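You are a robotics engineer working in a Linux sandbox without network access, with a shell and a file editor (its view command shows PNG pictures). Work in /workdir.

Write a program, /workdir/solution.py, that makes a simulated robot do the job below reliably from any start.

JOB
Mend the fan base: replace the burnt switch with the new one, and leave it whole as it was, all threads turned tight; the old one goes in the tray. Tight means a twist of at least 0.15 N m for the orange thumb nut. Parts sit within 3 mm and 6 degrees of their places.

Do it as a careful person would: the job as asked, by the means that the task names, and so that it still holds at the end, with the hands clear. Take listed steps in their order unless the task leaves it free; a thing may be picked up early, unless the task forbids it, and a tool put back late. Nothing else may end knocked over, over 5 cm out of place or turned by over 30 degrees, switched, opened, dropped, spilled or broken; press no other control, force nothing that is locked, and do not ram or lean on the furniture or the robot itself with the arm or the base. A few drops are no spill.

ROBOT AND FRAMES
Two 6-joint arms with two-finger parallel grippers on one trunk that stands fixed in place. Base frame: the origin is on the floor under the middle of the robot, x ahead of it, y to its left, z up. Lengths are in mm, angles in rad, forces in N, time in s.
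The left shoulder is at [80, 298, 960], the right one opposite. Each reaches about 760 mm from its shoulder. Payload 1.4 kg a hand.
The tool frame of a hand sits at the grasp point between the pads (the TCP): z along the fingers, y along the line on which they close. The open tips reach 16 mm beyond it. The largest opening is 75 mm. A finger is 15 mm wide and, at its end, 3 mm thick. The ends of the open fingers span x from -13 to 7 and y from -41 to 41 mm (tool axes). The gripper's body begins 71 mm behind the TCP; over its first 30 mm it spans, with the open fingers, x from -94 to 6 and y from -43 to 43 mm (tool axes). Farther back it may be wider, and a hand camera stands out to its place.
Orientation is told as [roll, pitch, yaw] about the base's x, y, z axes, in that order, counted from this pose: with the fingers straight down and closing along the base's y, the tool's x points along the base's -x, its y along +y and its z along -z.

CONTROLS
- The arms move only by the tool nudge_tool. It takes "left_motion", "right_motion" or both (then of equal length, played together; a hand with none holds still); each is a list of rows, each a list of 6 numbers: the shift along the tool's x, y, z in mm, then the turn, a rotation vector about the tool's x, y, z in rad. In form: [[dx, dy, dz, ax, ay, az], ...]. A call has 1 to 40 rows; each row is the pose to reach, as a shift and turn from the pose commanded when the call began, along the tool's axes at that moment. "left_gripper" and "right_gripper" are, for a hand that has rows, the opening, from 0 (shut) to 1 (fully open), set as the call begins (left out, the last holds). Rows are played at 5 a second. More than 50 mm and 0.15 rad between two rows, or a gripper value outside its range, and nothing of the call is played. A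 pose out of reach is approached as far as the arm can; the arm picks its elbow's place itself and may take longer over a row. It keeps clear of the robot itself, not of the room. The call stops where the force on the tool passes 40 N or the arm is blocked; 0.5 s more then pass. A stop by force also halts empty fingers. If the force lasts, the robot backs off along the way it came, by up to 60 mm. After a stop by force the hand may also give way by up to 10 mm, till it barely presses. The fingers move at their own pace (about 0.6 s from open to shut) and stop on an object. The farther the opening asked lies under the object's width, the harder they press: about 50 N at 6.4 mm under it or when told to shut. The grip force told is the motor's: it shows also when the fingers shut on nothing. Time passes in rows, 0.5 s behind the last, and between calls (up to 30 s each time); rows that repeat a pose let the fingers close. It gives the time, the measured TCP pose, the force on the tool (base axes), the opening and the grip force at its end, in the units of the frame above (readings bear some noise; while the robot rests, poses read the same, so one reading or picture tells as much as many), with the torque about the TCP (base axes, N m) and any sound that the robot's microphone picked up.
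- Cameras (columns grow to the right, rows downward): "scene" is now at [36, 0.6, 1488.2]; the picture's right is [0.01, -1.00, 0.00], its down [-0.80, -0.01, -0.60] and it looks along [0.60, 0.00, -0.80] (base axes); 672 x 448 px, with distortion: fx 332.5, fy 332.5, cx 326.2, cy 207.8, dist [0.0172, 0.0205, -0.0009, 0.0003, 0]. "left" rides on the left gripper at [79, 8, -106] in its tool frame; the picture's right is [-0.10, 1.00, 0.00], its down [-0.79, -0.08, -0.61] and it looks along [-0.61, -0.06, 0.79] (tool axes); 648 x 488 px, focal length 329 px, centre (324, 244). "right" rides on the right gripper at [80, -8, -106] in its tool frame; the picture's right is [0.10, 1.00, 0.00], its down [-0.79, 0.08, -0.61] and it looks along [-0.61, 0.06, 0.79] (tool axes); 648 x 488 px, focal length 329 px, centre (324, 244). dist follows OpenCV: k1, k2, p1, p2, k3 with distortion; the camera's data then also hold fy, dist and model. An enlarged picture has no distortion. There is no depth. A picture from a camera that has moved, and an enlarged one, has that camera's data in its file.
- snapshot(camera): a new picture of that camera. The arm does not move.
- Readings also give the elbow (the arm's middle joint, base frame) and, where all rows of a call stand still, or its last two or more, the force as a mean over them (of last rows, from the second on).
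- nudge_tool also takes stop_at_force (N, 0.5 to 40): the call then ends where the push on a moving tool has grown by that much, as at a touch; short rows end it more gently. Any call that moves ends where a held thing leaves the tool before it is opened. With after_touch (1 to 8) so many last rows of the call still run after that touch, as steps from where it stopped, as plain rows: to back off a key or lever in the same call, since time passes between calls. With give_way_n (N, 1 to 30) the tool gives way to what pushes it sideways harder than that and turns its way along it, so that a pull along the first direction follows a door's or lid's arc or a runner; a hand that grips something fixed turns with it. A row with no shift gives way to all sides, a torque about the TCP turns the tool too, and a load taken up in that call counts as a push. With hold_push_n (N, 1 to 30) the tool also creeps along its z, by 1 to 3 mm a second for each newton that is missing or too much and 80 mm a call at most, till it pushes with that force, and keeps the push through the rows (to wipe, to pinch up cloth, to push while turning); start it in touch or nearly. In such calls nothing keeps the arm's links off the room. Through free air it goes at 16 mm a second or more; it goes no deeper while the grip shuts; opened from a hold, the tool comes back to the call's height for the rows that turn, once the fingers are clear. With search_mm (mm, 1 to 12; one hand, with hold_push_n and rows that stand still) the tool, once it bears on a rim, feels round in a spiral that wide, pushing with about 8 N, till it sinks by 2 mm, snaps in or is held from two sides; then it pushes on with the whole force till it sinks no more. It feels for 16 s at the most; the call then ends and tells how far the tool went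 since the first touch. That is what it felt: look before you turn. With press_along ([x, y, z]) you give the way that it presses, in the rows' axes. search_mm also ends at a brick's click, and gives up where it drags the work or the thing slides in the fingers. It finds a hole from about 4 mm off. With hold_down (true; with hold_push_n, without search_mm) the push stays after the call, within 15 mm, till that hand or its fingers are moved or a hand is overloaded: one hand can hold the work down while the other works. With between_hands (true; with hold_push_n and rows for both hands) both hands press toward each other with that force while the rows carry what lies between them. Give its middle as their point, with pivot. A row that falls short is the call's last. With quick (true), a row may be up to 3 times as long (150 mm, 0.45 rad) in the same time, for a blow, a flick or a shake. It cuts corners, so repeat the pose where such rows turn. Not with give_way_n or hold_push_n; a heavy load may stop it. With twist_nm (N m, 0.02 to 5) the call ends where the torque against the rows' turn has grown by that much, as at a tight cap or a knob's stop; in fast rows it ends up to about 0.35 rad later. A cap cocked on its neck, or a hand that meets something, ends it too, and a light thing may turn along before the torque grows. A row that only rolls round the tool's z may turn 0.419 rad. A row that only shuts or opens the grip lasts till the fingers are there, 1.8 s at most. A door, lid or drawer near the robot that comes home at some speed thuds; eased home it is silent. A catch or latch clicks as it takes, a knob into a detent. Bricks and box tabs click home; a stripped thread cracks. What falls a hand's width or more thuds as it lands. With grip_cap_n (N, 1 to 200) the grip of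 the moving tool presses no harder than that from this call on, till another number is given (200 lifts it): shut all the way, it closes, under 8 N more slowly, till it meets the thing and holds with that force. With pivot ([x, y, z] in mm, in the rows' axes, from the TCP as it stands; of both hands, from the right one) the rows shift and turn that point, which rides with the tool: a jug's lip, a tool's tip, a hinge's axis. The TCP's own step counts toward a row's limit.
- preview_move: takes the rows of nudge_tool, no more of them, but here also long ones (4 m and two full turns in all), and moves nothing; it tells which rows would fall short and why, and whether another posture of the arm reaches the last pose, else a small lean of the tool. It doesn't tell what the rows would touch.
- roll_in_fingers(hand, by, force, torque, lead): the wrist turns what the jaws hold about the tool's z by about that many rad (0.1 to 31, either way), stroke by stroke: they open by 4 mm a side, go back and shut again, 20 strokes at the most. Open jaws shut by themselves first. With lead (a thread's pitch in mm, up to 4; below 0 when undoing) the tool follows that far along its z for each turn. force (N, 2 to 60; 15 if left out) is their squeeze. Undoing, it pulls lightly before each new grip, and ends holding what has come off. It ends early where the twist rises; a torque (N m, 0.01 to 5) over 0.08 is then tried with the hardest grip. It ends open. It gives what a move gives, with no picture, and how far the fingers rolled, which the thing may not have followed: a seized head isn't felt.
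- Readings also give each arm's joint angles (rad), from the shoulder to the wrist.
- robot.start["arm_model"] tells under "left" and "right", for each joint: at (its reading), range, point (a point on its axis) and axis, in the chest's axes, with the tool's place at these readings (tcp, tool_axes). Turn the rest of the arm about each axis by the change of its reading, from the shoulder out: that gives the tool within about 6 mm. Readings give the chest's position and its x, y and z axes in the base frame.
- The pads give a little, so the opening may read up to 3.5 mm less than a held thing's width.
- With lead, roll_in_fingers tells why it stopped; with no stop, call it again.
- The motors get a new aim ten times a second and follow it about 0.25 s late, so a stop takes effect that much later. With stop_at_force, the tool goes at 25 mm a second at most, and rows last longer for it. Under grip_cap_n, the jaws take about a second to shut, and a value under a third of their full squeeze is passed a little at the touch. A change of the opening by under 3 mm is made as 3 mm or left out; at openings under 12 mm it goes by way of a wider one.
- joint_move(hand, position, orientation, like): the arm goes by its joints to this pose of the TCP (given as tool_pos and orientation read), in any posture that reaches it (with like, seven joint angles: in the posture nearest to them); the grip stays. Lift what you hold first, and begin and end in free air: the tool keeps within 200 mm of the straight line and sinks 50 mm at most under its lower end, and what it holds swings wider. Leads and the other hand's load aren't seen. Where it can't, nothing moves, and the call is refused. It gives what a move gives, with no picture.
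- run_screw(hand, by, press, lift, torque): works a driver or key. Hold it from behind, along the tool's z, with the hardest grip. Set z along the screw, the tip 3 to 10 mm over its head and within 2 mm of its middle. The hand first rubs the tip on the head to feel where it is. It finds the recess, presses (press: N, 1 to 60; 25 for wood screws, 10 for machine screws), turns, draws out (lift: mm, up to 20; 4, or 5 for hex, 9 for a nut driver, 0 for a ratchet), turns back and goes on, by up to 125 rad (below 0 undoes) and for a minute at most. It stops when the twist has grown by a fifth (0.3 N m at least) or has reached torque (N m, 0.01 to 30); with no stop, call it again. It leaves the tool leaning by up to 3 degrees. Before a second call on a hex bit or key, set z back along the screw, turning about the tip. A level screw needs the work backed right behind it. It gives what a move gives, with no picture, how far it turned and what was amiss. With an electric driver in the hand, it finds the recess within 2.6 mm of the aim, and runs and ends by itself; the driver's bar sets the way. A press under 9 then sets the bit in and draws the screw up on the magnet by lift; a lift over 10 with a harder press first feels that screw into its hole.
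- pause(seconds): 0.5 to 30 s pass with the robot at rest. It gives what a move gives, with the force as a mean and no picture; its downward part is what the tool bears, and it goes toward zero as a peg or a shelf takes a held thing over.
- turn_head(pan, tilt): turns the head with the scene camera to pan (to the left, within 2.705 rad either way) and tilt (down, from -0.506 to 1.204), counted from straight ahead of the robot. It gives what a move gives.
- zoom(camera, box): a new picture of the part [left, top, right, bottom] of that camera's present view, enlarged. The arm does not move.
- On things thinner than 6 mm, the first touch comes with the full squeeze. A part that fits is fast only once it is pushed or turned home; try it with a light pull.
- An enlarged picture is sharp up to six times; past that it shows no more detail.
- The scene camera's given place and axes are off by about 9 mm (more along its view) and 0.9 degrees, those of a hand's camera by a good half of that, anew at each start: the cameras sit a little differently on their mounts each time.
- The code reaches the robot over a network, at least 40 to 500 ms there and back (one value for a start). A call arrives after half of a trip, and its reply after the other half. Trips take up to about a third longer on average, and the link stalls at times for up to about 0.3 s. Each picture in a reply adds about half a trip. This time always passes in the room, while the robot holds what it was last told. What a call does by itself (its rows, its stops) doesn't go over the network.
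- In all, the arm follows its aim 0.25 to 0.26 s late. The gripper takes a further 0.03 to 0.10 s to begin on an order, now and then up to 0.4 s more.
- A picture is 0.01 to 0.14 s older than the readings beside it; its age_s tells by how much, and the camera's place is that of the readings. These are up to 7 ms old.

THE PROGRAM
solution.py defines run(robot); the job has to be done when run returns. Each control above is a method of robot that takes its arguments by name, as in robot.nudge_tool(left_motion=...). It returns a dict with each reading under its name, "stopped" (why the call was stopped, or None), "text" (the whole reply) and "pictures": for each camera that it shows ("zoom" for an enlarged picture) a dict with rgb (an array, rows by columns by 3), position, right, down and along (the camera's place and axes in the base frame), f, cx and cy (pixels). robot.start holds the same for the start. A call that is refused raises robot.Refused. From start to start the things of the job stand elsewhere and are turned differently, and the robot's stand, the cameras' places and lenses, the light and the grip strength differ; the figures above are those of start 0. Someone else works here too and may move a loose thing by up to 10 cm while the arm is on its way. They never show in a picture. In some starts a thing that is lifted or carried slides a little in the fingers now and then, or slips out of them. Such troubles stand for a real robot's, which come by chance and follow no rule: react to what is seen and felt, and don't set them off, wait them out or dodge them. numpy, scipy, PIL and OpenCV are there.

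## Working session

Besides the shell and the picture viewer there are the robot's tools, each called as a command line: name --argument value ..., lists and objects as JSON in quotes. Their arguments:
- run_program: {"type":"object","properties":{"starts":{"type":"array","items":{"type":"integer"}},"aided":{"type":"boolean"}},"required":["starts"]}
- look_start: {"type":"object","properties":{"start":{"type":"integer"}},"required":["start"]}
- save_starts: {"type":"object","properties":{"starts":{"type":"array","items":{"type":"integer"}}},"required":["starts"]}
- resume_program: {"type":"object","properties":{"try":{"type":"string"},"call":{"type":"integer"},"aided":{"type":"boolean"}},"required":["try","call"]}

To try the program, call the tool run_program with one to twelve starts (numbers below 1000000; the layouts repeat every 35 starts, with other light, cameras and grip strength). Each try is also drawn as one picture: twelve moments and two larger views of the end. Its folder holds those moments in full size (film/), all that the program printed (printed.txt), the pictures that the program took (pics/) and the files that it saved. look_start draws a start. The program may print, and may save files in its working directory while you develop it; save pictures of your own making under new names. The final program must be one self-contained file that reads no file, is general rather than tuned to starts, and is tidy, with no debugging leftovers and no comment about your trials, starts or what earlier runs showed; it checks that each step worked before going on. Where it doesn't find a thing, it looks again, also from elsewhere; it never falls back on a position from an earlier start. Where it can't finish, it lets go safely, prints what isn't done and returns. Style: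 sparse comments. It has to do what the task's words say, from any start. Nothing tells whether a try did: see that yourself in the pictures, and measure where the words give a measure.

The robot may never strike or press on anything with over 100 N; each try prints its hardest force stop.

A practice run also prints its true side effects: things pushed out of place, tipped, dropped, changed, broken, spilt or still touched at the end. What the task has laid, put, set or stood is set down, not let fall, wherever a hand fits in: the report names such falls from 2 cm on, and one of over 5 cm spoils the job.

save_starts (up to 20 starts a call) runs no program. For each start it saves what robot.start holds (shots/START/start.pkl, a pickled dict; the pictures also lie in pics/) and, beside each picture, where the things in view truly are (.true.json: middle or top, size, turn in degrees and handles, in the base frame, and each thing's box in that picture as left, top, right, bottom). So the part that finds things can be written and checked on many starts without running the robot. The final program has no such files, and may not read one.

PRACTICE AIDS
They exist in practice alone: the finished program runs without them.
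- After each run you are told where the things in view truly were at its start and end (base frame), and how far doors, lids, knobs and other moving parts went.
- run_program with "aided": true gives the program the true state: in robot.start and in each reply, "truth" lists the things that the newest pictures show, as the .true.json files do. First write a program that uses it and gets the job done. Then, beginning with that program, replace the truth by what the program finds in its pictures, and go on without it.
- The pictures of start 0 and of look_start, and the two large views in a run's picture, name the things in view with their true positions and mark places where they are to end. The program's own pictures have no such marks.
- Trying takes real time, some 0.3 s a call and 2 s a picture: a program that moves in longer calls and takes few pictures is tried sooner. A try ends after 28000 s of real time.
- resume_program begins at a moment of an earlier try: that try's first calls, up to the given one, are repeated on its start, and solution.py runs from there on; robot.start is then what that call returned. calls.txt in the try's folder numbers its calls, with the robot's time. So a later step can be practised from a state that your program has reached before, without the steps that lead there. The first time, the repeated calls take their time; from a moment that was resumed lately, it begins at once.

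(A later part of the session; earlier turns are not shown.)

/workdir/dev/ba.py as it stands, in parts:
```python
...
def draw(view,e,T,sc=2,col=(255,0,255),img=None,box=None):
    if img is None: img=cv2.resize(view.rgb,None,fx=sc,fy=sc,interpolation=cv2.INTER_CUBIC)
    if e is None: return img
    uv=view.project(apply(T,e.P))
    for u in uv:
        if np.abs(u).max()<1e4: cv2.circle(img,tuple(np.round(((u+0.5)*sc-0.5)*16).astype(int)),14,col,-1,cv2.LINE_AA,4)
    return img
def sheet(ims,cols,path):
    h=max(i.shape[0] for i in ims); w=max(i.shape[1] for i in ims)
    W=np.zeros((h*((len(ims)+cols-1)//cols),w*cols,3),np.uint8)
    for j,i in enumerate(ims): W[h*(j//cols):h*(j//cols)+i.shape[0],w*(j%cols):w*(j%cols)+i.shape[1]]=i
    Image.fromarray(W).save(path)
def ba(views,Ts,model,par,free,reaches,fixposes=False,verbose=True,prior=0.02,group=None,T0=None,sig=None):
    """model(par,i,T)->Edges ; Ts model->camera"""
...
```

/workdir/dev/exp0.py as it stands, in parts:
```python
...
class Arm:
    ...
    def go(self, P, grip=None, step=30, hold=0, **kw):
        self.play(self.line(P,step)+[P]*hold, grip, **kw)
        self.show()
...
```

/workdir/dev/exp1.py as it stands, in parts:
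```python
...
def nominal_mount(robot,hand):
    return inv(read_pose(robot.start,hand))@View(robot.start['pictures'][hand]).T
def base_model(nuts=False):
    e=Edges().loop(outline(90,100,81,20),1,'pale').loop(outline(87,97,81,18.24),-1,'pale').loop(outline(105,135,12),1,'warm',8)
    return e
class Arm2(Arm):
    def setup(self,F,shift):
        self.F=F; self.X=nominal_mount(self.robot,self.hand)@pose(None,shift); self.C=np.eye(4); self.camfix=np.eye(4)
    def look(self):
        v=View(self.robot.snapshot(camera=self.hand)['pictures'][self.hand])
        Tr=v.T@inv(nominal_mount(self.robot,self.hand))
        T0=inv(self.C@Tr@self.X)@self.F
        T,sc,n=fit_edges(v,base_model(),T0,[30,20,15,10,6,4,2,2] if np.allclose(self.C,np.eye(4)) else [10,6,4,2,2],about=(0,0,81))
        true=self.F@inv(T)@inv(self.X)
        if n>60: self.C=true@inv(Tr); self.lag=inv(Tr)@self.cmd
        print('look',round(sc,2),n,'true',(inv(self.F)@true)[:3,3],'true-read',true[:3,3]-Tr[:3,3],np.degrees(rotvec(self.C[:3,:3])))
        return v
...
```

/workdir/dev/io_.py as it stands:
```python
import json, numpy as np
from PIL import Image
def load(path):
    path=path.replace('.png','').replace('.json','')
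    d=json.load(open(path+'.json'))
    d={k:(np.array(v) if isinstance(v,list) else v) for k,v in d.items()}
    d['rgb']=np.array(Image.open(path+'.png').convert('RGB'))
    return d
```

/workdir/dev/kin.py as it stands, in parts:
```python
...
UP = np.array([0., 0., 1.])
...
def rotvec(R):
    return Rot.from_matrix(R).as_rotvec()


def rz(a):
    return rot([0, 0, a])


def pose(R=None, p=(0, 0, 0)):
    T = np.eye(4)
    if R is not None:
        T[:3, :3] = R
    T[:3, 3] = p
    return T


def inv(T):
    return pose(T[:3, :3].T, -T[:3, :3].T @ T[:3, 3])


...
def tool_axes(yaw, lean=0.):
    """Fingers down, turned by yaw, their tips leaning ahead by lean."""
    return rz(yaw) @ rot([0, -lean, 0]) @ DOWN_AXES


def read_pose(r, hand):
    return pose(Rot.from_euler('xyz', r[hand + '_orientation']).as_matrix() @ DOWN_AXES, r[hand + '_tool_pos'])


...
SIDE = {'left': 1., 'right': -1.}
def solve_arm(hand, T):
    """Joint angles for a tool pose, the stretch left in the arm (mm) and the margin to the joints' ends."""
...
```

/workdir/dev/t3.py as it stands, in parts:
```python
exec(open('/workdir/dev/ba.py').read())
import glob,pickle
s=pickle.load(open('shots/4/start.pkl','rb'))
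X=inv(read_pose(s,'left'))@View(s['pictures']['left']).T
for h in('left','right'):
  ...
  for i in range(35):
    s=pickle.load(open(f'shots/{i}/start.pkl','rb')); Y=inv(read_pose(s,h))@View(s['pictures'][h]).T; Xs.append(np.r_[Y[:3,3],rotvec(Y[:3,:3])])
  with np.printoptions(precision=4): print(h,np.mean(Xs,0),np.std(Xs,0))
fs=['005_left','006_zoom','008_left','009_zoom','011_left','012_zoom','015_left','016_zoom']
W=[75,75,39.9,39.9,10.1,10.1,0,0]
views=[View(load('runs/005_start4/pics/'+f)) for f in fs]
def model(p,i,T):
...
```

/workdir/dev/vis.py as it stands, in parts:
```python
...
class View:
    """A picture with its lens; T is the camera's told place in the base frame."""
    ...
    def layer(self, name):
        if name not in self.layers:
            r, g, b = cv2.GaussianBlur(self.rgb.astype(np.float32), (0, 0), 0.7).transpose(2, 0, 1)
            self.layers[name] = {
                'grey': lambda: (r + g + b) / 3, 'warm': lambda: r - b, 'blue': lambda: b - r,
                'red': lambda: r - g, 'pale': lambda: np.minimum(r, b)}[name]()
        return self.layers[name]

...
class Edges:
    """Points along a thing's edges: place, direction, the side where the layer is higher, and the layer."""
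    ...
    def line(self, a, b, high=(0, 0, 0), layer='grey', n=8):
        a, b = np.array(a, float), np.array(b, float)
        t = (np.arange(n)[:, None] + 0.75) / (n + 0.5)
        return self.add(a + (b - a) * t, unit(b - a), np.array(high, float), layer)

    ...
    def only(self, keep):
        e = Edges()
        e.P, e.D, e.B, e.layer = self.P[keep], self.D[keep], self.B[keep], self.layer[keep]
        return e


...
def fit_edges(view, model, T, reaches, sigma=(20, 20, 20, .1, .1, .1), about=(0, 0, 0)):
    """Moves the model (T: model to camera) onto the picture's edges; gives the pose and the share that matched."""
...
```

View /workdir/dev/a.png

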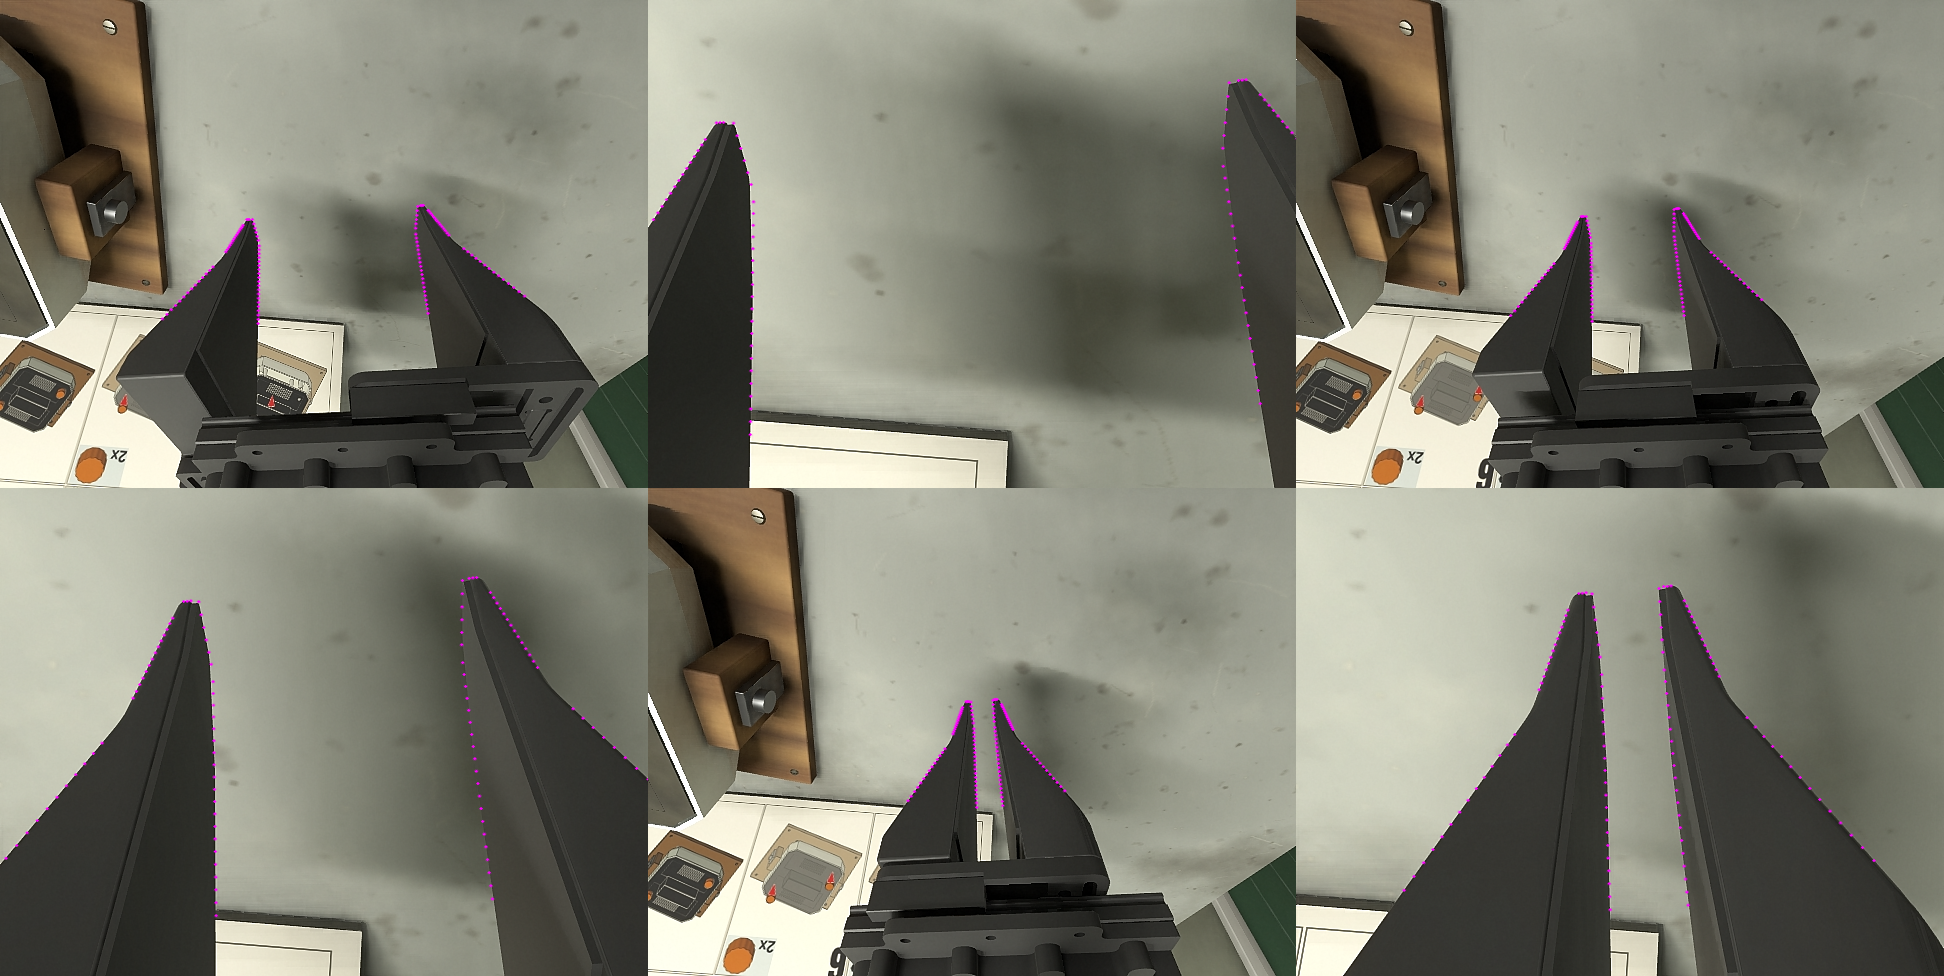

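```bash
cd /workdir; cat >> dev/vis.py <<'E'


def score_poses(view, e, Ts, blur=1.5, cap=6.):
    """How well the edges agree with the picture, for each of many poses."""
    Ts = np.asarray(Ts, np.float32)
    out = []
    grads = {}
    for name in set(e.layer):
        im = cv2.GaussianBlur(view.layer(name), (0, 0), blur)
        g = np.dstack([cv2.Sobel(im, cv2.CV_32F, 1, 0), cv2.Sobel(im, cv2.CV_32F, 0, 1)]) * (blur / 8)
        grads[name] = g / (np.linalg.norm(g, axis=2, keepdims=True) + cap)
    for chunk in np.array_split(Ts, 1 + len(Ts) * len(e.P) // 300000):
        Rt = chunk[:, :3, :3].transpose(0, 2, 1)
        Pc = e.P.astype(np.float32) @ Rt + chunk[:, None, :3, 3]
        xy = Pc[..., :2] / np.maximum(Pc[..., 2:], 1)
        D, B = e.D.astype(np.float32) @ Rt, e.B.astype(np.float32) @ Rt
        t = D[..., :2] - xy * D[..., 2:]
        n = t[..., ::-1] * np.float32([-1, 1]) / (np.linalg.norm(t, axis=2, keepdims=True) + 1e-9)
        sign = np.sign((n * (B[..., :2] - xy * B[..., 2:])).sum(2))
        uv = (xy * view.f + view.c).astype(np.float32)
        total = 0
        for name, g in grads.items():
            k = e.layer == name
            s = (cv2.remap(g, uv[:, k, 0], uv[:, k, 1], cv2.INTER_LINEAR) * n[:, k]).sum(2)
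            s = np.where(sign[:, k] == 0, np.abs(s), np.maximum(s * sign[:, k], 0))
            total = total + (s * s).sum(1)
        out.append(total / len(e.P))
    return np.concatenate(out)


def grid_moves(xs=(0,), ys=(0,), zs=(0,), turns=(0,)):
    g = np.array(np.meshgrid(xs, ys, zs, turns, indexing='ij'), float).reshape(4, -1)
    M = np.tile(np.eye(4), (g.shape[1], 1, 1))
    M[:, :3, 3] = g[:3].T
    M[:, 0, 0] = M[:, 1, 1] = np.cos(g[3])
    M[:, 1, 0], M[:, 0, 1] = np.sin(g[3]), -np.sin(g[3])
    return M


def span(half, step):
    n = int(np.ceil(half / step))
    return np.arange(-n, n + 1) * step
E
cat > dev/t4.py <<'E'
exec(open('/workdir/dev/ba.py').read())
import glob,pickle
fs=['005_left','006_zoom','008_left','009_zoom','011_left','012_zoom','015_left','016_zoom']
W=[75,75,39.9,39.9,10.1,10.1,0,0]
views=[View(load('runs/005_start4/pics/'+f)) for f in fs]
group=[0]*8; Xs=[None]*8; names=[(4,'left')]*8
for i in range(35):
  s=pickle.load(open(f'shots/{i}/start.pkl','rb'))
  for h in('left','right'):
    v=View(s['pictures'][h]); X=inv(read_pose(s,h))@v.T
    if i==4 and h=='left': Xs[:8]=[X]*8; continue
    views.append(v); W.append(s[h+'_width']); group.append(group[-1]+1); Xs.append(X); names.append((i,h))
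def model(p,i,T):
    e=Edges(); w=W[i]/2
    for s in (1,-1):
        V=lambda k:np.array([p[k+'x'],s*(w+p[k+'y']),p[k+'z']])
        out=np.array([0,s,0])
        e.line(V('D'),V('E'),out,n=10); e.line(V('F'),V('G'),out,n=14)
        if w>3:
            e.line(V('A'),V('B'),-out,n=5); e.line(V('B'),V('H'),-out,n=8); e.line(V('H'),V('C'),-out,n=12)
        e.line([p['Ax'],s*(w+0.3),p['tz']],[p['Ax'],s*(w+2.2),p['tz']],[0,0,1],n=3)
    return e
par=dict(Ax=6.5,Ay=0,Az=16,Bx=-6,By=0,Bz=16,Hx=-16,Hy=0.3,Hz=4,Cx=-32,Cy=0.85,Cz=-13,Dx=6.5,Dy=3.4,Dz=13,Ex=6.5,Ey=7.1,Ez=-6,Fx=6.5,Fy=8.9,Fz=-13,Gx=6.5,Gy=20.3,Gz=-40,tz=16)
T0=[inv(X) for X in Xs]; Ts=[]
for i,v in enumerate(views):
    if 0<i<8: Ts.append(Ts[0]); continue
    C=grid_moves(span(12,1),span(12,1),span(12,3))@T0[i]
    sc=score_poses(v,model(par,i,None),C); Ts.append(C[sc.argmax()])
sig=np.array([3,3,3,.006,.006,.006])/0.5
Ts,par=ba(views,Ts,model,par,[],[4,3,2],group=group,T0=T0,sig=sig,verbose=False)
Ts,par=ba(views,Ts,model,par,['Dy','Ey','Fy','Gy','Cx','Bx','Dx','Ex','Fx','Gx','Ay','By','Cy','Hx','Hy','Ax','Az','Bz'],[4,3,2,2,2],group=group,T0=T0,sig=sig,prior=0.3)
D=np.array([np.r_[(inv(T))[:3,3]-X[:3,3],np.degrees(rotvec(inv(T)[:3,:3]@X[:3,:3].T))] for T,X in zip(Ts,Xs)])[7:]
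print(D[0]);print('mean',D.mean(0),'std',D.std(0), 'max',np.abs(D).max(0))
A=np.array([inv(T)[:3,3]*[1,SIDE[n[1]],1] for T,n in zip(Ts,names)])[7:]; print(A.mean(0),A.std(0))
for h in ('left','right'): print(h, D[[n[1]==h for n in names[7:]]].mean(0))
pickle.dump(par,open('dev/fingerpar.pkl','wb'))
sheet([draw(v,model(par,i,T),T,1)[170:370,150:500] for i,(v,T) in enumerate(zip(views,Ts))][8:38],5,'dev/a.png')
E
time python3 dev/t4.py
```

```text
med res [0.11 0.15 0.07 0.28 0.07 0.17 0.57 0.34 0.06 0.06 0.06 0.09 0.07 0.1  0.07 0.16 0.06 0.11 0.11 0.1  0.06 0.08 0.1  0.05 0.15 0.07 0.05 0.06 0.11 0.09 0.09 0.07 0.06 0.06 0.11 0.05 0.09 0.1  0.09
 0.06 0.08 0.09 0.08 0.1  0.07 0.08 0.13 0.1  0.1  0.05 0.07 0.1  0.08 0.06 0.1  0.06 0.06 0.06 0.08 0.12 0.11 0.07 0.08 0.08 0.05 0.08 0.06 0.05 0.12 0.06 0.11 0.07 0.08 0.08 0.06 0.1  0.06]
Dy=3.45(0.06), Ey=6.88(0.06), Fy=8.51(0.09), Gy=19.86(0.11), Cx=-31.94(0.26), Bx=-4.64(0.20), Dx=5.90(0.19), Ex=5.85(0.19), Fx=6.23(0.19), Gx=6.21(0.19), Ay=0.03(0.04), By=-0.06(0.03), Cy=0.94(0.03), Hx=-17.05(0.24), Hy=0.01(0.03), Ax=6.57(0.21), Az=17.13(0.21), Bz=17.09(0.19)
[ 6.61 -3.14 -4.24  0.2   0.17  0.01]
mean [ 0.01 -0.29  0.34  0.03  0.   -0.  ] std [5.21 3.17 5.77 0.28 0.24 0.22] max [11.27 10.98 13.01  0.69  0.65  0.61]
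[  79.48    8.36 -105.25] [4.85 3.16 5.47]
left [-0.47  0.31 -0.75  0.07 -0.01 -0.01]
right [ 0.49 -0.88  1.42 -0.01  0.02  0.  ]
real	0m19.713s
user	0m19.195s
sys	0m0.905s
```

View /workdir/dev/a.png

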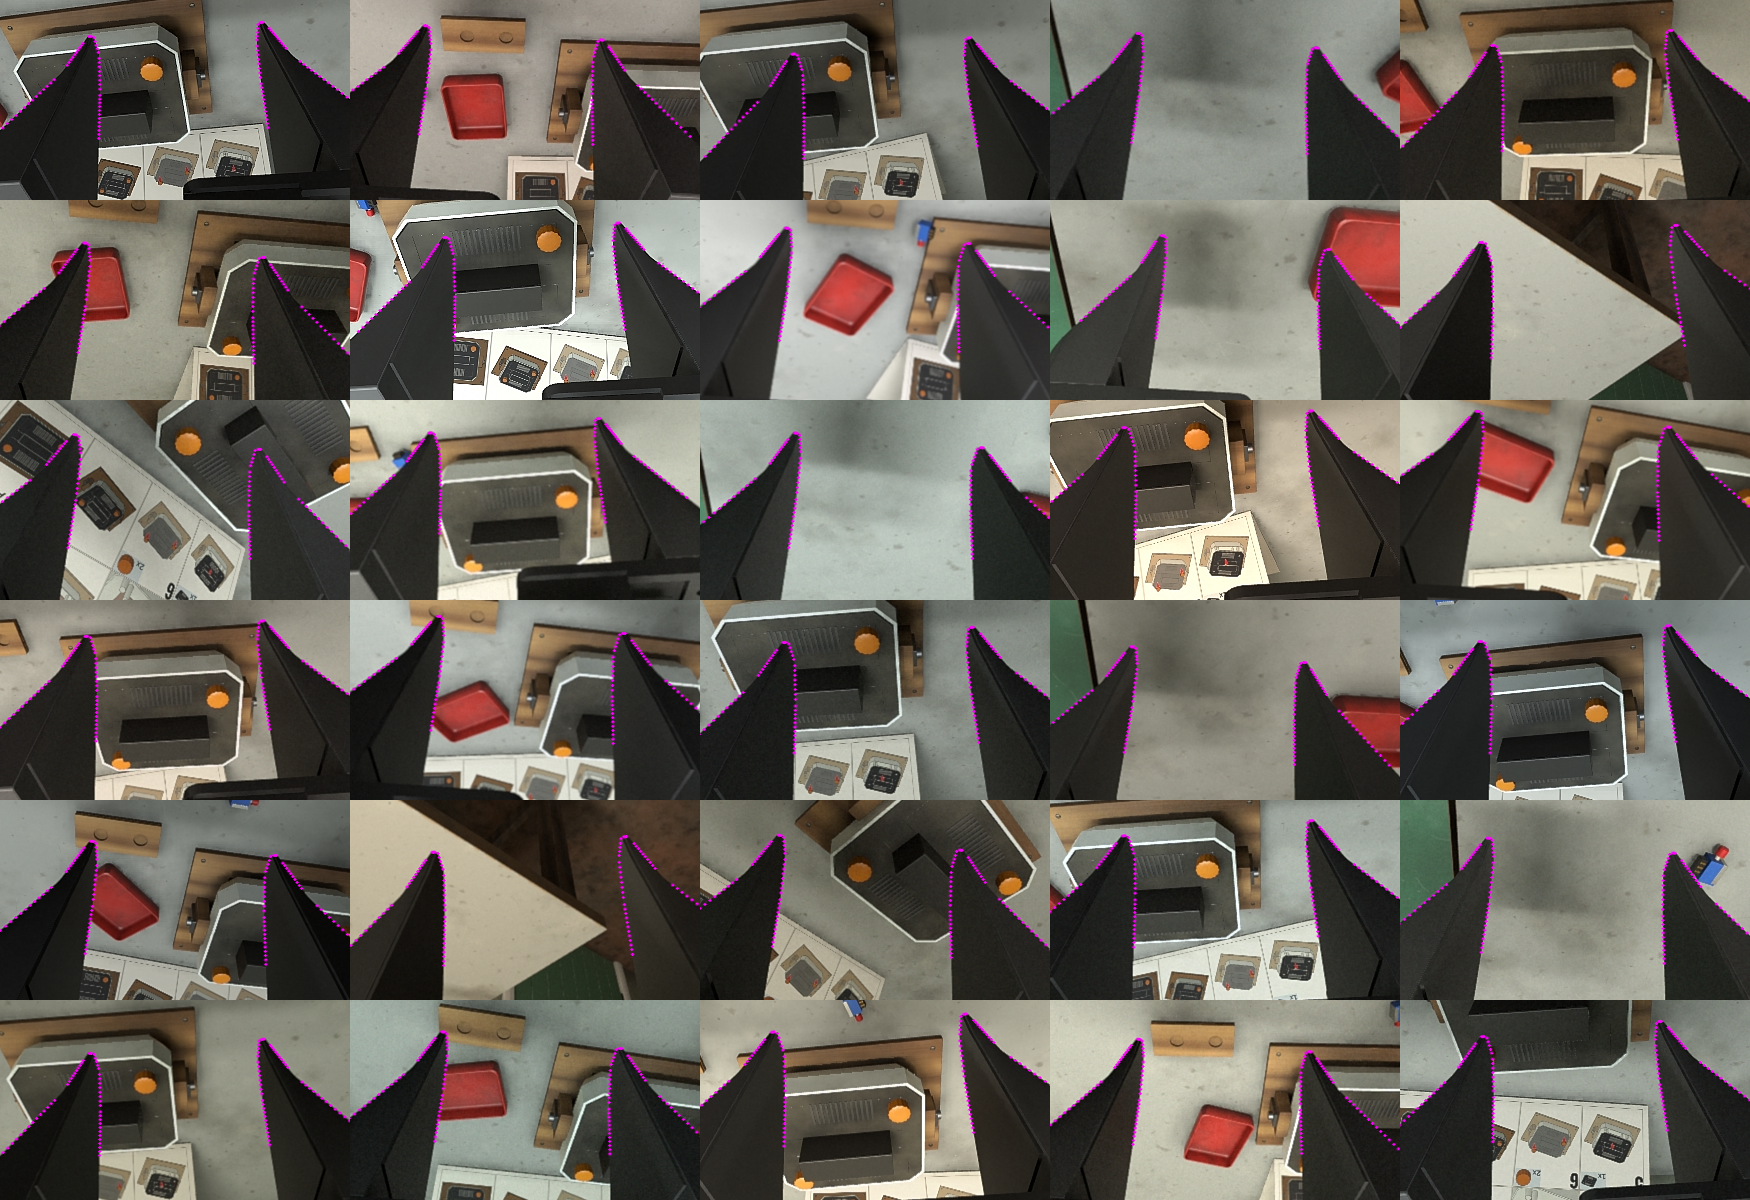

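```bash
cd /workdir; cat > dev/models.py <<'E'


def finger_edges(width):
    e, w = Edges(), width / 2
    for s in (1, -1):
        def at(x, y, z):
            return [x, s * (w + y), z]
        out = np.array([0, s, 0])
        e.line(at(5.9, 3.45, 13), at(5.85, 6.88, -6), out, n=10).line(at(6.23, 8.51, -13), at(6.21, 19.86, -40), out, n=14)
        e.line(at(6.57, 0.03, 17.13), at(-4.64, -0.06, 17.09), -out, n=5).line(at(-4.64, -0.06, 17.09), at(-17.05, 0.01, 4), -out, n=8)
        e.line(at(-17.05, 0.01, 4), at(-31.94, 0.94, -13), -out, n=12).line(at(6.57, 0.3, 16), at(6.57, 2.2, 16), UP, n=3)
    return e


def find_mount(view, told, width):
    """Where the hand camera truly sits in the tool frame, from the outline of the fingers."""
    e = finger_edges(width)
    tries = grid_moves(span(14, 1), span(14, 1), span(21, 3)) @ inv(told)
    T = tries[score_poses(view, e, tries).argmax()]
    T, share, _ = fit_edges(view, e, T, [4, 3, 2, 2], (6, 6, 6, .008, .008, .008))
    return inv(T), share
E
python3 - <<'E'
s=open('/workdir/dev/exp1.py').read()
s=s.replace("""    def setup(self,F,shift):
        self.F=F; self.X=nominal_mount(self.robot,self.hand)@pose(None,shift); self.C=np.eye(4); self.camfix=np.eye(4)
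""","""    def setup(self,F=None):
        if F is None:
            t=[t for t in self.robot.start['truth'] if t['name']=='black base cover'][0]
            F=pose(rz(np.radians(t['yaw']+90)),t['centre'][:2]+[740])
        self.F=F; self.C=np.eye(4); self.log=[]
        self.X,sh=find_mount(View(self.robot.start['pictures'][self.hand]),nominal_mount(self.robot,self.hand),75); print('mount',self.X[:3,3],sh)
""")
s=s.replace("""        if n>60: self.C""","""        self.log.append(dict(r={k:x for k,x in self.r.items() if k!='pictures'},Tr=Tr,true=true,sc=sc,n=n,X=self.X,F=self.F,hand=self.hand,cmd=self.cmd,told=v.T))
        if n>60: self.C""")
s=s.replace("""        T,sc,n=fit_edges(v,base_model(),T0,[30,20,15,10,6,4,2,2] if np.allclose(self.C,np.eye(4)) else [10,6,4,2,2],about=(0,0,81))
""","""        e=base_model()
        tries=T0@grid_moves(span(30,3),span(30,3),span(12,6),span(.08,.04))
        T0=tries[score_poses(v,e.only(np.arange(len(e.P))%3==0),tries,3).argmax()]
        T,sc,n=fit_edges(v,e,T0,[12,10,6,4,2,2],about=(0,0,81))
""")
open('/workdir/dev/exp1.py','w').write(s)
E
cat > dev/main.py <<'E'
import pickle
def run(robot):
    L = Arm2(robot,'left'); L.setup()
    rng=np.random.default_rng(1)
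    hand='left' if L.F[1,3]>0 else 'right'
    O = Arm2(robot,'right' if hand=='left' else 'left')
    O.go(pose(tool_axes(0),[300,420*SIDE[O.hand],950]))
    A = Arm2(robot,hand); A.setup()
    A.go(pose(tool_axes(0),A.T[:3,3]*[1,1,0]+[0,0,960]))
    k=0
    while k<18:
        P=A.F@pose(tool_axes(rng.uniform(-1.9,1.9),rng.uniform(-0.3,0.4)),[rng.uniform(-90,20),rng.uniform(-70,70),rng.uniform(165,220)])
        if not all(solve_arm(hand,Q)[1]>3 and solve_arm(hand,Q)[2]>0.05 for Q in A.line(P)): continue
        A.go(P,hold=3); A.look(); k+=1
    pickle.dump(A.log,open('log.pkl','wb'))
E
cat > dev/mk.sh <<'E'
cd /workdir; cat dev/kin.py dev/vis.py dev/models.py dev/exp0.py dev/exp1.py dev/main.py > solution.py
E
sh dev/mk.sh
```

```text
(no output)
```

run_program --starts '[4,1,17,5]' --aided true

```text
start 4: the program ran to its end; ended at 69 s after 38 calls; force stops 0; side effects: none; picture: runs/007_start4/film.png
truly, at the start (base frame, mm): black base cover middle [380.0, 150.0, 838.0], turned -90.0 degrees; new switch middle [375.0, -29.0, 748.0], turned 51.0 degrees; orange thumb nut middle [324.0, 218.0, 828.0], turned -90.0 degrees; orange thumb nut middle [436.0, 82.0, 828.0], turned -90.0 degrees; scrap top [470.0, -150.0, 744.0], turned -90.0 degrees; tray middle [470.0, -150.0, 754.0], turned -90.0 degrees; switch block middle [270.0, -90.0, 745.0], turned -90.0 degrees; leaflet middle [617.0, 256.0, 873.0], turned -81.0 degrees
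truly, at the end (base frame, mm): black base cover middle [380.0, 150.0, 838.0], turned -90.0 degrees; new switch middle [375.0, -29.0, 748.0], turned 51.0 degrees; orange thumb nut middle [324.0, 218.0, 828.0], turned -90.0 degrees; orange thumb nut middle [436.0, 82.0, 828.0], turned -90.0 degrees; scrap top [470.0, -150.0, 744.0], turned -90.0 degrees; switch block middle [270.0, -90.0, 745.0], turned -90.0 degrees; tray middle [470.0, -150.0, 754.0], turned -90.0 degrees; bulb housing middle [360.0, -698.0, 781.0], turned -65.0 degrees; leaflet middle [617.0, 256.0, 873.0], turned -81.0 degrees; housing board middle [360.0, -780.0, 751.0], turned -90.0 degrees
rue-read [ 1.13 -1.17  2.75] [-1.62  0.1   1.7 ]
 28.4 cmd [348.14 144.31 908.43] read-cmd [-0.94  1.89 -1.93] [ 0.47  0.56 -0.19] F [2.3, 0.5, 0.0] [0.01, 0.05, -0.01] w 75.0 0.0
look 0.72 324 true [-31.82  -1.2  172.25] true-read [0.82 3.76 5.24] [-1.77  0.45  1.41]
 32.1 cmd [355.22 116.41 951.19] read-cmd [ 0.38 -2.51  0.61] [-0.74 -0.05  0.54] F [-1.9, 1.7, -1.1] [-0.04, 0.0, 0.02] w 75.0 0.1
look 0.8 305 true [-27.25 -35.97 214.1 ] true-read [-2.31  0.36  2.04] [-1.9   0.91  1.09]
 34.7 cmd [372.83 100.71 950.08] read-cmd [ 1.47 -0.01  0.22] [ 0.31 -0.53  0.47] F [-2.9, 1.5, -0.6] [0.04, 0.0, 0.04] w 75.0 0.0
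look 0.8 269 true [ -8.25 -49.37 213.27] true-read [-2.63 -0.1   2.83] [-1.56  0.76  1.14]
 37.5 cmd [311.08 192.33 915.52] read-cmd [-2.08 -0.63 -1.12] [-0.25  0.91 -0.68] F [1.7, -1.5, 0.2] [0.0, 0.05, -0.03] w 75.0 0.1
look 0.8 323 true [-73.64  39.61 177.44] true-read [-2.29 -1.35  2.87] [-2.05  0.56  0.89]
 43.1 cmd [384.74 202.72 930.96] read-cmd [ 1.26  1.48 -0.16] [ 0.32 -0.44  0.31] F [-1.1, -0.1, -0.6] [0.02, -0.06, 0.02] w 75.0 0.1
look 0.68 287 true [  4.65  54.99 193.96] true-read [-3.17  0.41  3.43] [-1.49  0.88  1.03]
 46.4 cmd [360.33 192.71 958.  ] read-cmd [ 0.87 -1.31  0.4 ] [-0.5  -0.07 -0.37] F [-1.9, 0.7, -0.6] [-0.03, -0.02, -0.01] w 75.0 0.0
look 0.82 377 true [-19.48  40.78 220.18] true-read [-1.83 -0.71  1.65] [-1.72  0.59  1.83]
 49.0 cmd [388.42 139.18 937.42] read-cmd [-0.22  1.32  1.48] [0.78 0.08 0.29] F [0.0, 0.9, 0.5] [0.05, 0.0, 0.07] w 75.0 0.2
look 0.74 235 true [  5.69  -7.18 200.18] true-read [-3.62  2.14  1.57] [-1.32  0.95  1.58]
 51.7 cmd [391.1  195.76 953.7 ] read-cmd [ 0.8   0.74 -1.3 ] [ 0.5  -0.23  0.47] F [-0.7, -0.4, -1.2] [0.02, -0.06, 0.02] w 75.0 0.0
look 0.74 297 true [  9.92  47.11 214.49] true-read [-3.77  0.43  2.09] [-1.41  0.77  1.23]
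 57.5 cmd [374.54 109.63 950.72] read-cmd [ 1.46  0.47 -1.52] [ 0.13 -0.19 -0.59] F [-0.5, -0.6, -1.5] [0.0, -0.02, -0.02] w 75.0 0.0
look 0.81 370 true [ -2.93 -39.6  212.94] true-read [1.19 0.76 3.2 ] [-1.67  0.53  1.52]
 63.1 cmd [308.1  132.52 922.42] read-cmd [-0.2   2.08 -0.32] [0.76 0.21 0.42] F [1.8, -1.2, 0.9] [0.02, -0.01, 0.04] w 75.0 0.1
look 0.78 202 true [-74.41 -12.82 184.51] true-read [-3.72  2.2   2.51] [-0.99  1.3   1.22]
 69.0 cmd [333.59  80.82 919.44] read-cmd [ 1.11  0.38 -0.84] [ 0.29 -0.58 -0.32] F [-1.3, 1.1, -1.0] [0.03, -0.03, -0.02] w 75.0 0.0
look 0.63 293 true [-44.5  -68.07 183.05] true-read [0.72 0.9  4.05] [-1.52  0.61  1.44]

start 1: the program ran to its end; ended at 69 s after 38 calls; force stops 0; side effects: none; picture: runs/007_start1/film.png
truly, at the start (base frame, mm): black base cover middle [480.0, 150.0, 838.0], turned -90.0 degrees; new switch middle [337.0, 51.0, 748.0], turned 20.0 degrees; orange thumb nut middle [424.0, 218.0, 828.0], turned -90.0 degrees; orange thumb nut middle [536.0, 82.0, 828.0], turned -90.0 degrees; scrap top [478.0, -82.0, 744.0], turned 70.0 degrees; switch block middle [370.0, -90.0, 745.0], turned -90.0 degrees; tray middle [478.0, -82.0, 754.0], turned 70.0 degrees
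truly, at the end (base frame, mm): black base cover middle [480.0, 150.0, 838.0], turned -90.0 degrees; new switch middle [337.0, 51.0, 748.0], turned 20.0 degrees; orange thumb nut middle [424.0, 218.0, 828.0], turned -90.0 degrees; orange thumb nut middle [536.0, 82.0, 828.0], turned -90.0 degrees; scrap top [478.0, -82.0, 744.0], turned 70.0 degrees; tray middle [478.0, -82.0, 754.0], turned 70.0 degrees; switch block middle [370.0, -90.0, 745.0], turned -90.0 degrees; bulb housing middle [460.0, -698.0, 781.0], turned -65.0 degrees; leaflet middle [772.0, 141.0, 873.0], turned -78.0 degrees; bulb housing middle [460.0, -780.0, 781.0], turned -105.0 degrees; housing board middle [460.0, -780.0, 751.0], turned -90.0 degrees
look 0.85 312 true [-26.16 -31.82 212.97] true-read [0.08 3.64 1.92] [0.72 0.48 0.71]
 25.3 cmd [411.08 192.33 915.52] read-cmd [-1.88  1.67 -0.92] [ 0.74  0.32 -0.11] F [2.3, -0.1, 0.3] [0.03, 0.03, 0.02] w 75.0 0.0
look 0.81 304 true [-71.71  45.25 176.38] true-read [-0.63  1.97  2.15] [0.9  0.45 0.51]
 30.9 cmd [484.74 202.72 930.96] read-cmd [0.36 0.48 1.44] [ 0.21 -0.11  0.67] F [-4.2, 0.5, -1.1] [0.0, -0.03, 0.03] w 75.0 0.1
look 0.69 295 true [  4.58  55.2  195.15] true-read [-1.95  1.16  2.79] [1.35 1.12 0.42]
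 33.4 cmd [408.1  132.52 922.42] read-cmd [-0.9   0.18 -1.62] [-0.01  0.61 -0.54] F [3.4, -1.0, 0.3] [-0.01, 0.03, -0.03] w 75.0 0.0
look 0.84 218 true [-73.64 -13.25 182.24] true-read [-2.25  3.39  1.5 ] [1.63 0.7  0.53]
 39.2 cmd [433.59  80.82 919.44] read-cmd [ 0.31  1.18 -1.14] [ 0.31 -0.18 -0.37] F [1.4, -0.7, 1.3] [0.02, 0.0, 0.03] w 75.0 0.0
look 0.66 308 true [-44.92 -66.05 180.47] true-read [1.02 2.54 1.95] [1.02 0.28 0.29]
 43.3 cmd [411.59 219.46 918.38] read-cmd [-1.69 -1.96 -0.98] [-0.24  0.76  0.48] F [2.1, -0.5, 0.4] [0.0, 0.03, 0.02] w 75.0 0.1
look 0.7 327 true [-71.56  67.98 179.99] true-read [-1.89  0.04  2.46] [0.96 0.79 0.45]
 46.4 cmd [436.3  173.1  930.08] read-cmd [-0.4  -1.1   1.02] [-0.36 -0.18  0.74] F [-2.4, 1.8, -0.5] [0.0, -0.03, 0.06] w 75.0 0.2
look 0.79 347 true [-43.34  24.59 194.88] true-read [-0.53  2.34  3.6 ] [1.23 0.42 0.74]
 51.0 cmd [469.91 131.1  929.66] read-cmd [-2.01 -0.5  -2.96] [-0.06  1.05 -0.65] F [2.9, -1.7, 0.9] [-0.03, 0.01, 0.01] w 75.0 0.0
look 0.77 250 true [-13.08 -16.9  187.98] true-read [-0.85  2.6   1.3 ] [0.72 0.66 0.55]
 53.9 cmd [490.95 176.55 932.52] read-cmd [1.15 1.15 1.08] [ 0.37 -0.59 -0.79] F [-2.1, -0.2, -0.3] [-0.01, -0.06, -0.04] w 75.0 0.0
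look 0.75 213 true [ 12.21  28.4  196.27] true-read [0.32 1.45 2.71] [0.88 0.48 0.44]
 59.9 cmd [413.41  98.58 932.83] read-cmd [-0.21  1.12 -2.33] [0.52 0.39 0.68] F [2.4, -2.2, 1.0] [0.03, 0.05, 0.03] w 75.0 0.1
look 0.84 225 true [-65.81 -45.45 193.24] true-read [-0.09  4.67  2.33] [1.69 0.47 0.7 ]
 66.2 cmd [474.56 153.59 913.2 ] read-cmd [-0.56  1.41 -2.7 ] [ 0.4   0.44 -0.64] F [3.2, -1.0, 0.4] [0.01, 0.03, -0.02] w 75.0 0.1
look 0.69 262 true [ -6.03   5.98 171.93] true-read [-0.27  1.85  1.09] [1.03 0.6  0.24]
 69.1 cmd [422.48 198.58 911.85] read-cmd [-2.18 -0.78 -2.05] [-0.48  0.61 -0.52] F [3.2, -0.2, 0.6] [0.01, 0.01, -0.03] w 75.0 0.1
look 0.75 201 true [-59.64  48.18 171.91] true-read [-0.5   1.44  1.82] [0.86 0.76 0.4 ]

start 17: the program ran to its end; ended at 75 s after 38 calls; force stops 0; side effects: none; picture: runs/007_start17/film.png
truly, at the start (base frame, mm): black base cover middle [430.0, 100.0, 838.0], turned -90.0 degrees; new switch middle [311.0, -256.0, 753.0], turned -3.0 degrees; orange thumb nut middle [374.0, 168.0, 828.0], turned -90.0 degrees; orange thumb nut middle [486.0, 32.0, 828.0], turned -90.0 degrees; scrap top [472.0, -112.0, 744.0], turned -145.0 degrees; switch block middle [344.0, -229.0, 745.0], turned -91.0 degrees; tray middle [472.0, -112.0, 754.0], turned -145.0 degrees
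truly, at the end (base frame, mm): black base cover middle [430.0, 100.0, 838.0], turned -90.0 degrees; new switch middle [311.0, -256.0, 753.0], turned -3.0 degrees; orange thumb nut middle [374.0, 168.0, 828.0], turned -90.0 degrees; orange thumb nut middle [486.0, 32.0, 828.0], turned -90.0 degrees; scrap top [472.0, -112.0, 744.0], turned -145.0 degrees; switch block middle [344.0, -229.0, 745.0], turned -91.0 degrees; leaflet middle [738.0, 70.0, 873.0], turned -91.0 degrees; tray middle [472.0, -112.0, 754.0], turned -145.0 degrees; bulb housing middle [410.0, -748.0, 781.0], turned -65.0 degrees
30.85 213.05] true-read [-2.12  4.69  0.82] [ 3.84  0.41 -1.38]
 31.6 cmd [361.08 142.33 915.52] read-cmd [-1.08  1.77 -0.52] [ 0.89  0.58 -0.33] F [2.0, -1.3, 0.7] [0.04, 0.03, -0.01] w 74.9 0.0
look 0.7 223 true [-71.99  48.19 175.92] true-read [-2.25  4.01  0.94] [ 3.78  0.83 -1.82]
 37.9 cmd [434.74 152.72 930.96] read-cmd [1.16 0.38 0.94] [ 0.2  -0.39  0.52] F [-3.3, 1.2, -0.8] [0.02, -0.04, 0.06] w 74.9 0.0
look 0.61 257 true [  7.56  55.81 193.37] true-read [2.23 1.62 1.37] [ 2.2   0.73 -1.64]
 41.1 cmd [438.42  89.18 937.42] read-cmd [ 0.68 -3.08  0.38] [-0.94 -0.11 -0.52] F [-1.0, 1.8, 0.1] [0.0, 0.03, -0.01] w 74.9 0.1
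look 0.69 216 true [ 11.33  -9.37 201.07] true-read [2.54 2.73 2.86] [ 2.41  0.02 -1.76]
 44.5 cmd [441.1  145.76 953.7 ] read-cmd [-1.7   1.24 -1.7 ] [0.74 0.52 0.63] F [3.3, -2.2, 0.0] [0.02, -0.01, -0.01] w 74.9 0.1
look 0.77 323 true [ 11.    49.66 213.47] true-read [2.14 1.47 1.38] [ 2.3   0.73 -1.74]
 47.6 cmd [358.1   82.52 922.42] read-cmd [-0.4   1.88 -2.12] [ 0.64  0.22 -0.38] F [0.5, -0.8, -0.9] [-0.01, 0.0, -0.04] w 74.9 0.2
look 0.72 194 true [-70.21 -10.09 180.87] true-read [2.76 4.27 0.48] [ 2.89 -0.24 -1.72]
 54.1 cmd [383.59  30.82 919.44] read-cmd [ 1.41  0.68 -0.64] [ 0.2  -0.66 -0.59] F [1.3, -1.3, -0.5] [0.03, -0.01, 0.0] w 74.9 0.0
look 0.47 222 true [-45.76 -65.05 178.63] true-read [-1.56  3.42 -0.2 ] [ 3.46  0.18 -2.19]
 57.2 cmd [435.41 118.5  949.57] read-cmd [ 0.79 -1.8   2.23] [-0.49 -0.2   0.3 ] F [-3.1, 1.3, -1.6] [-0.07, 0.0, 0.02] w 74.9 0.1
look 0.82 271 true [  5.18  19.47 213.96] true-read [-1.36  2.65  2.31] [ 3.11  0.89 -1.65]
 61.5 cmd [361.59 169.46 918.38] read-cmd [-1.39  0.84 -1.08] [0.67 0.28 0.5 ] F [2.7, -0.8, 0.9] [0.03, 0.04, 0.02] w 74.9 0.0
look 0.61 284 true [-69.09  75.13 179.86] true-read [0.75 4.65 2.64] [ 3.21  0.31 -1.54]
 65.2 cmd [386.3  123.1  930.08] read-cmd [ 0.1  -2.    0.02] [-0.62  0.01  0.46] F [-1.8, 1.0, -0.1] [-0.05, -0.06, 0.0] w 74.9 0.1
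look 0.71 311 true [-39.51  24.91 194.02] true-read [4.49 3.25 3.88] [ 2.47  0.08 -1.73]
 70.5 cmd [419.91  81.1  929.66] read-cmd [-2.71 -0.2  -2.06] [ 0.26  0.8  -0.47] F [1.5, -0.8, 0.2] [0.01, 0.03, -0.03] w 74.9 0.0
look 0.71 221 true [-14.25 -13.44 187.7 ] true-read [-1.27  5.47  0.12] [ 3.73  0.59 -1.5 ]
 74.6 cmd [446.89 138.45 948.51] read-cmd [1.21 0.05 1.49] [ 0.08 -0.7   0.42] F [-3.1, 1.0, -1.1] [0.05, -0.01, 0.04] w 74.9 0.1
look 0.75 278 true [ 17.    40.9  213.36] true-read [-0.72  1.84  2.9 ] [ 2.9  -0.02 -1.7 ]

start 5: the program ran to its end; ended at 66 s after 38 calls; force stops 0; side effects: none; picture: runs/007_start5/film.png
truly, at the start (base frame, mm): black base cover middle [410.0, -127.0, 838.0], turned -135.0 degrees; new switch middle [193.0, -272.0, 748.0], turned -147.0 degrees; orange thumb nut middle [419.0, -40.0, 828.0], turned -135.0 degrees; orange thumb nut middle [402.0, -215.0, 828.0], turned -135.0 degrees; scrap top [258.0, -323.0, 744.0], turned -128.0 degrees; tray middle [258.0, -323.0, 754.0], turned -128.0 degrees; switch block middle [163.0, -219.0, 745.0], turned -135.0 degrees; leaflet middle [589.0, -303.0, 873.0], turned -128.0 degrees
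truly, at the end (base frame, mm): black base cover middle [410.0, -127.0, 838.0], turned -135.0 degrees; new switch middle [193.0, -272.0, 748.0], turned -147.0 degrees; orange thumb nut middle [419.0, -40.0, 828.0], turned -135.0 degrees; orange thumb nut middle [402.0, -215.0, 828.0], turned -135.0 degrees; scrap top [258.0, -323.0, 744.0], turned -128.0 degrees; leaflet middle [589.0, -303.0, 873.0], turned -128.0 degrees; tray middle [258.0, -323.0, 754.0], turned -128.0 degrees; switch block middle [163.0, -219.0, 745.0], turned -135.0 degrees
[-1.1   2.5   1.11]
 29.9 cmd [391.2  -48.33 915.52] read-cmd [-2.8   0.33  1.68] [ 0.45  0.64 -0.82] F [-1.3, -2.1, -0.8] [-0.01, 0.02, 0.02] w 75.1 0.1
look 0.76 274 true [-65.46  35.09 176.19] true-read [ 0.25 -8.3  -0.3 ] [-2.22  2.26  0.84]
 34.7 cmd [418.36 -91.82 950.96] read-cmd [-1.06 -1.38 -2.86] [-0.68  0.21  0.62] F [2.7, 0.1, 1.3] [-0.06, 0.02, 0.01] w 75.1 0.0
look 0.74 344 true [-17.04  26.19 207.28] true-read [-0.5  -3.86 -0.8 ] [-0.83  2.3   1.26]
 37.1 cmd [426.29 -82.89 958.  ] read-cmd [0.11 0.79 1.4 ] [ 0.54 -0.42  0.53] F [-4.4, -1.5, -1.6] [0.03, -0.03, 0.04] w 75.1 0.1
look 0.75 345 true [-16.28  39.27 219.55] true-read [ 0.52 -6.33  0.16] [-0.87  2.32  0.9 ]
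 41.5 cmd [ 377.59 -151.68  950.72] read-cmd [ 1.71  1.68 -0.72] [ 0.55  0.18 -0.75] F [2.9, -0.3, 0.9] [0.05, -0.02, -0.05] w 75.1 0.0
look 0.81 369 true [ -0.58 -39.12 213.68] true-read [ 2.75 -4.49  4.08] [-0.7   2.41  0.7 ]
 43.9 cmd [ 328.26 -143.1   919.44] read-cmd [-1.36 -1.   -1.24] [-0.53  0.49 -0.62] F [1.7, 0.9, 0.3] [-0.01, 0.0, 0.0] w 75.1 0.1
look 0.62 288 true [-41.11 -72.39 182.46] true-read [ 2.52 -5.35  4.16] [-0.88  2.29  0.74]
 47.6 cmd [ 383.77 -124.45  944.89] read-cmd [-0.47 -1.05 -1.49] [-0.48  0.31  0.51] F [0.9, 0.7, -0.4] [-0.01, -0.03, 0.05] w 75.1 0.0
look 0.84 392 true [-16.91 -20.09 205.37] true-read [ 0.99 -4.05  2.18] [-0.54  2.34  1.04]
 51.1 cmd [ 426.9  -117.74  949.57] read-cmd [0.6  1.84 0.83] [ 0.58 -0.01 -0.7 ] F [-2.3, -0.7, -1.2] [0.03, -0.02, -0.04] w 75.1 0.0
look 0.81 273 true [  9.16  17.43 213.06] true-read [ 1.31 -5.46  2.62] [-0.95  2.6   0.79]
 55.1 cmd [410.74 -29.51 918.38] read-cmd [-1.94 -0.09 -1.28] [0.31 0.7  0.56] F [-1.0, -2.1, -1.3] [0.05, 0.01, 0.03] w 75.1 0.1
look 0.66 308 true [-64.7   63.96 176.  ] true-read [ 0.99 -7.21 -0.98] [-1.67  2.3   0.92]
 58.7 cmd [ 389.5  -133.23  929.66] read-cmd [-1.7   1.93 -0.96] [ 0.27  0.55 -0.54] F [0.7, 0.9, 1.3] [0.01, 0.03, -0.02] w 75.1 0.0
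look 0.66 228 true [-11.5  -22.87 188.41] true-read [-1.8  -4.31 -0.17] [-1.65  2.82  1.16]
 62.5 cmd [ 340.77 -100.57  922.28] read-cmd [-0.47 -2.13 -1.08] [-0.78  0.18  0.5 ] F [2.6, 1.2, 0.5] [-0.01, 0.01, -0.01] w 75.1 0.1
look 0.75 351 true [-64.07 -35.15 181.56] true-read [-0.09 -4.42  0.76] [-1.16  2.22  1.19]
 65.2 cmd [ 449.13 -111.75  948.51] read-cmd [-0.13  1.25  1.79] [0.67 0.05 0.51] F [-3.9, -1.1, -1.1] [0.03, -0.02, 0.01] w 75.1 0.0
look 0.73 250 true [ 18.76  36.05 211.47] true-read [ 0.32 -4.83  1.33] [-0.81  2.45  0.88]
```

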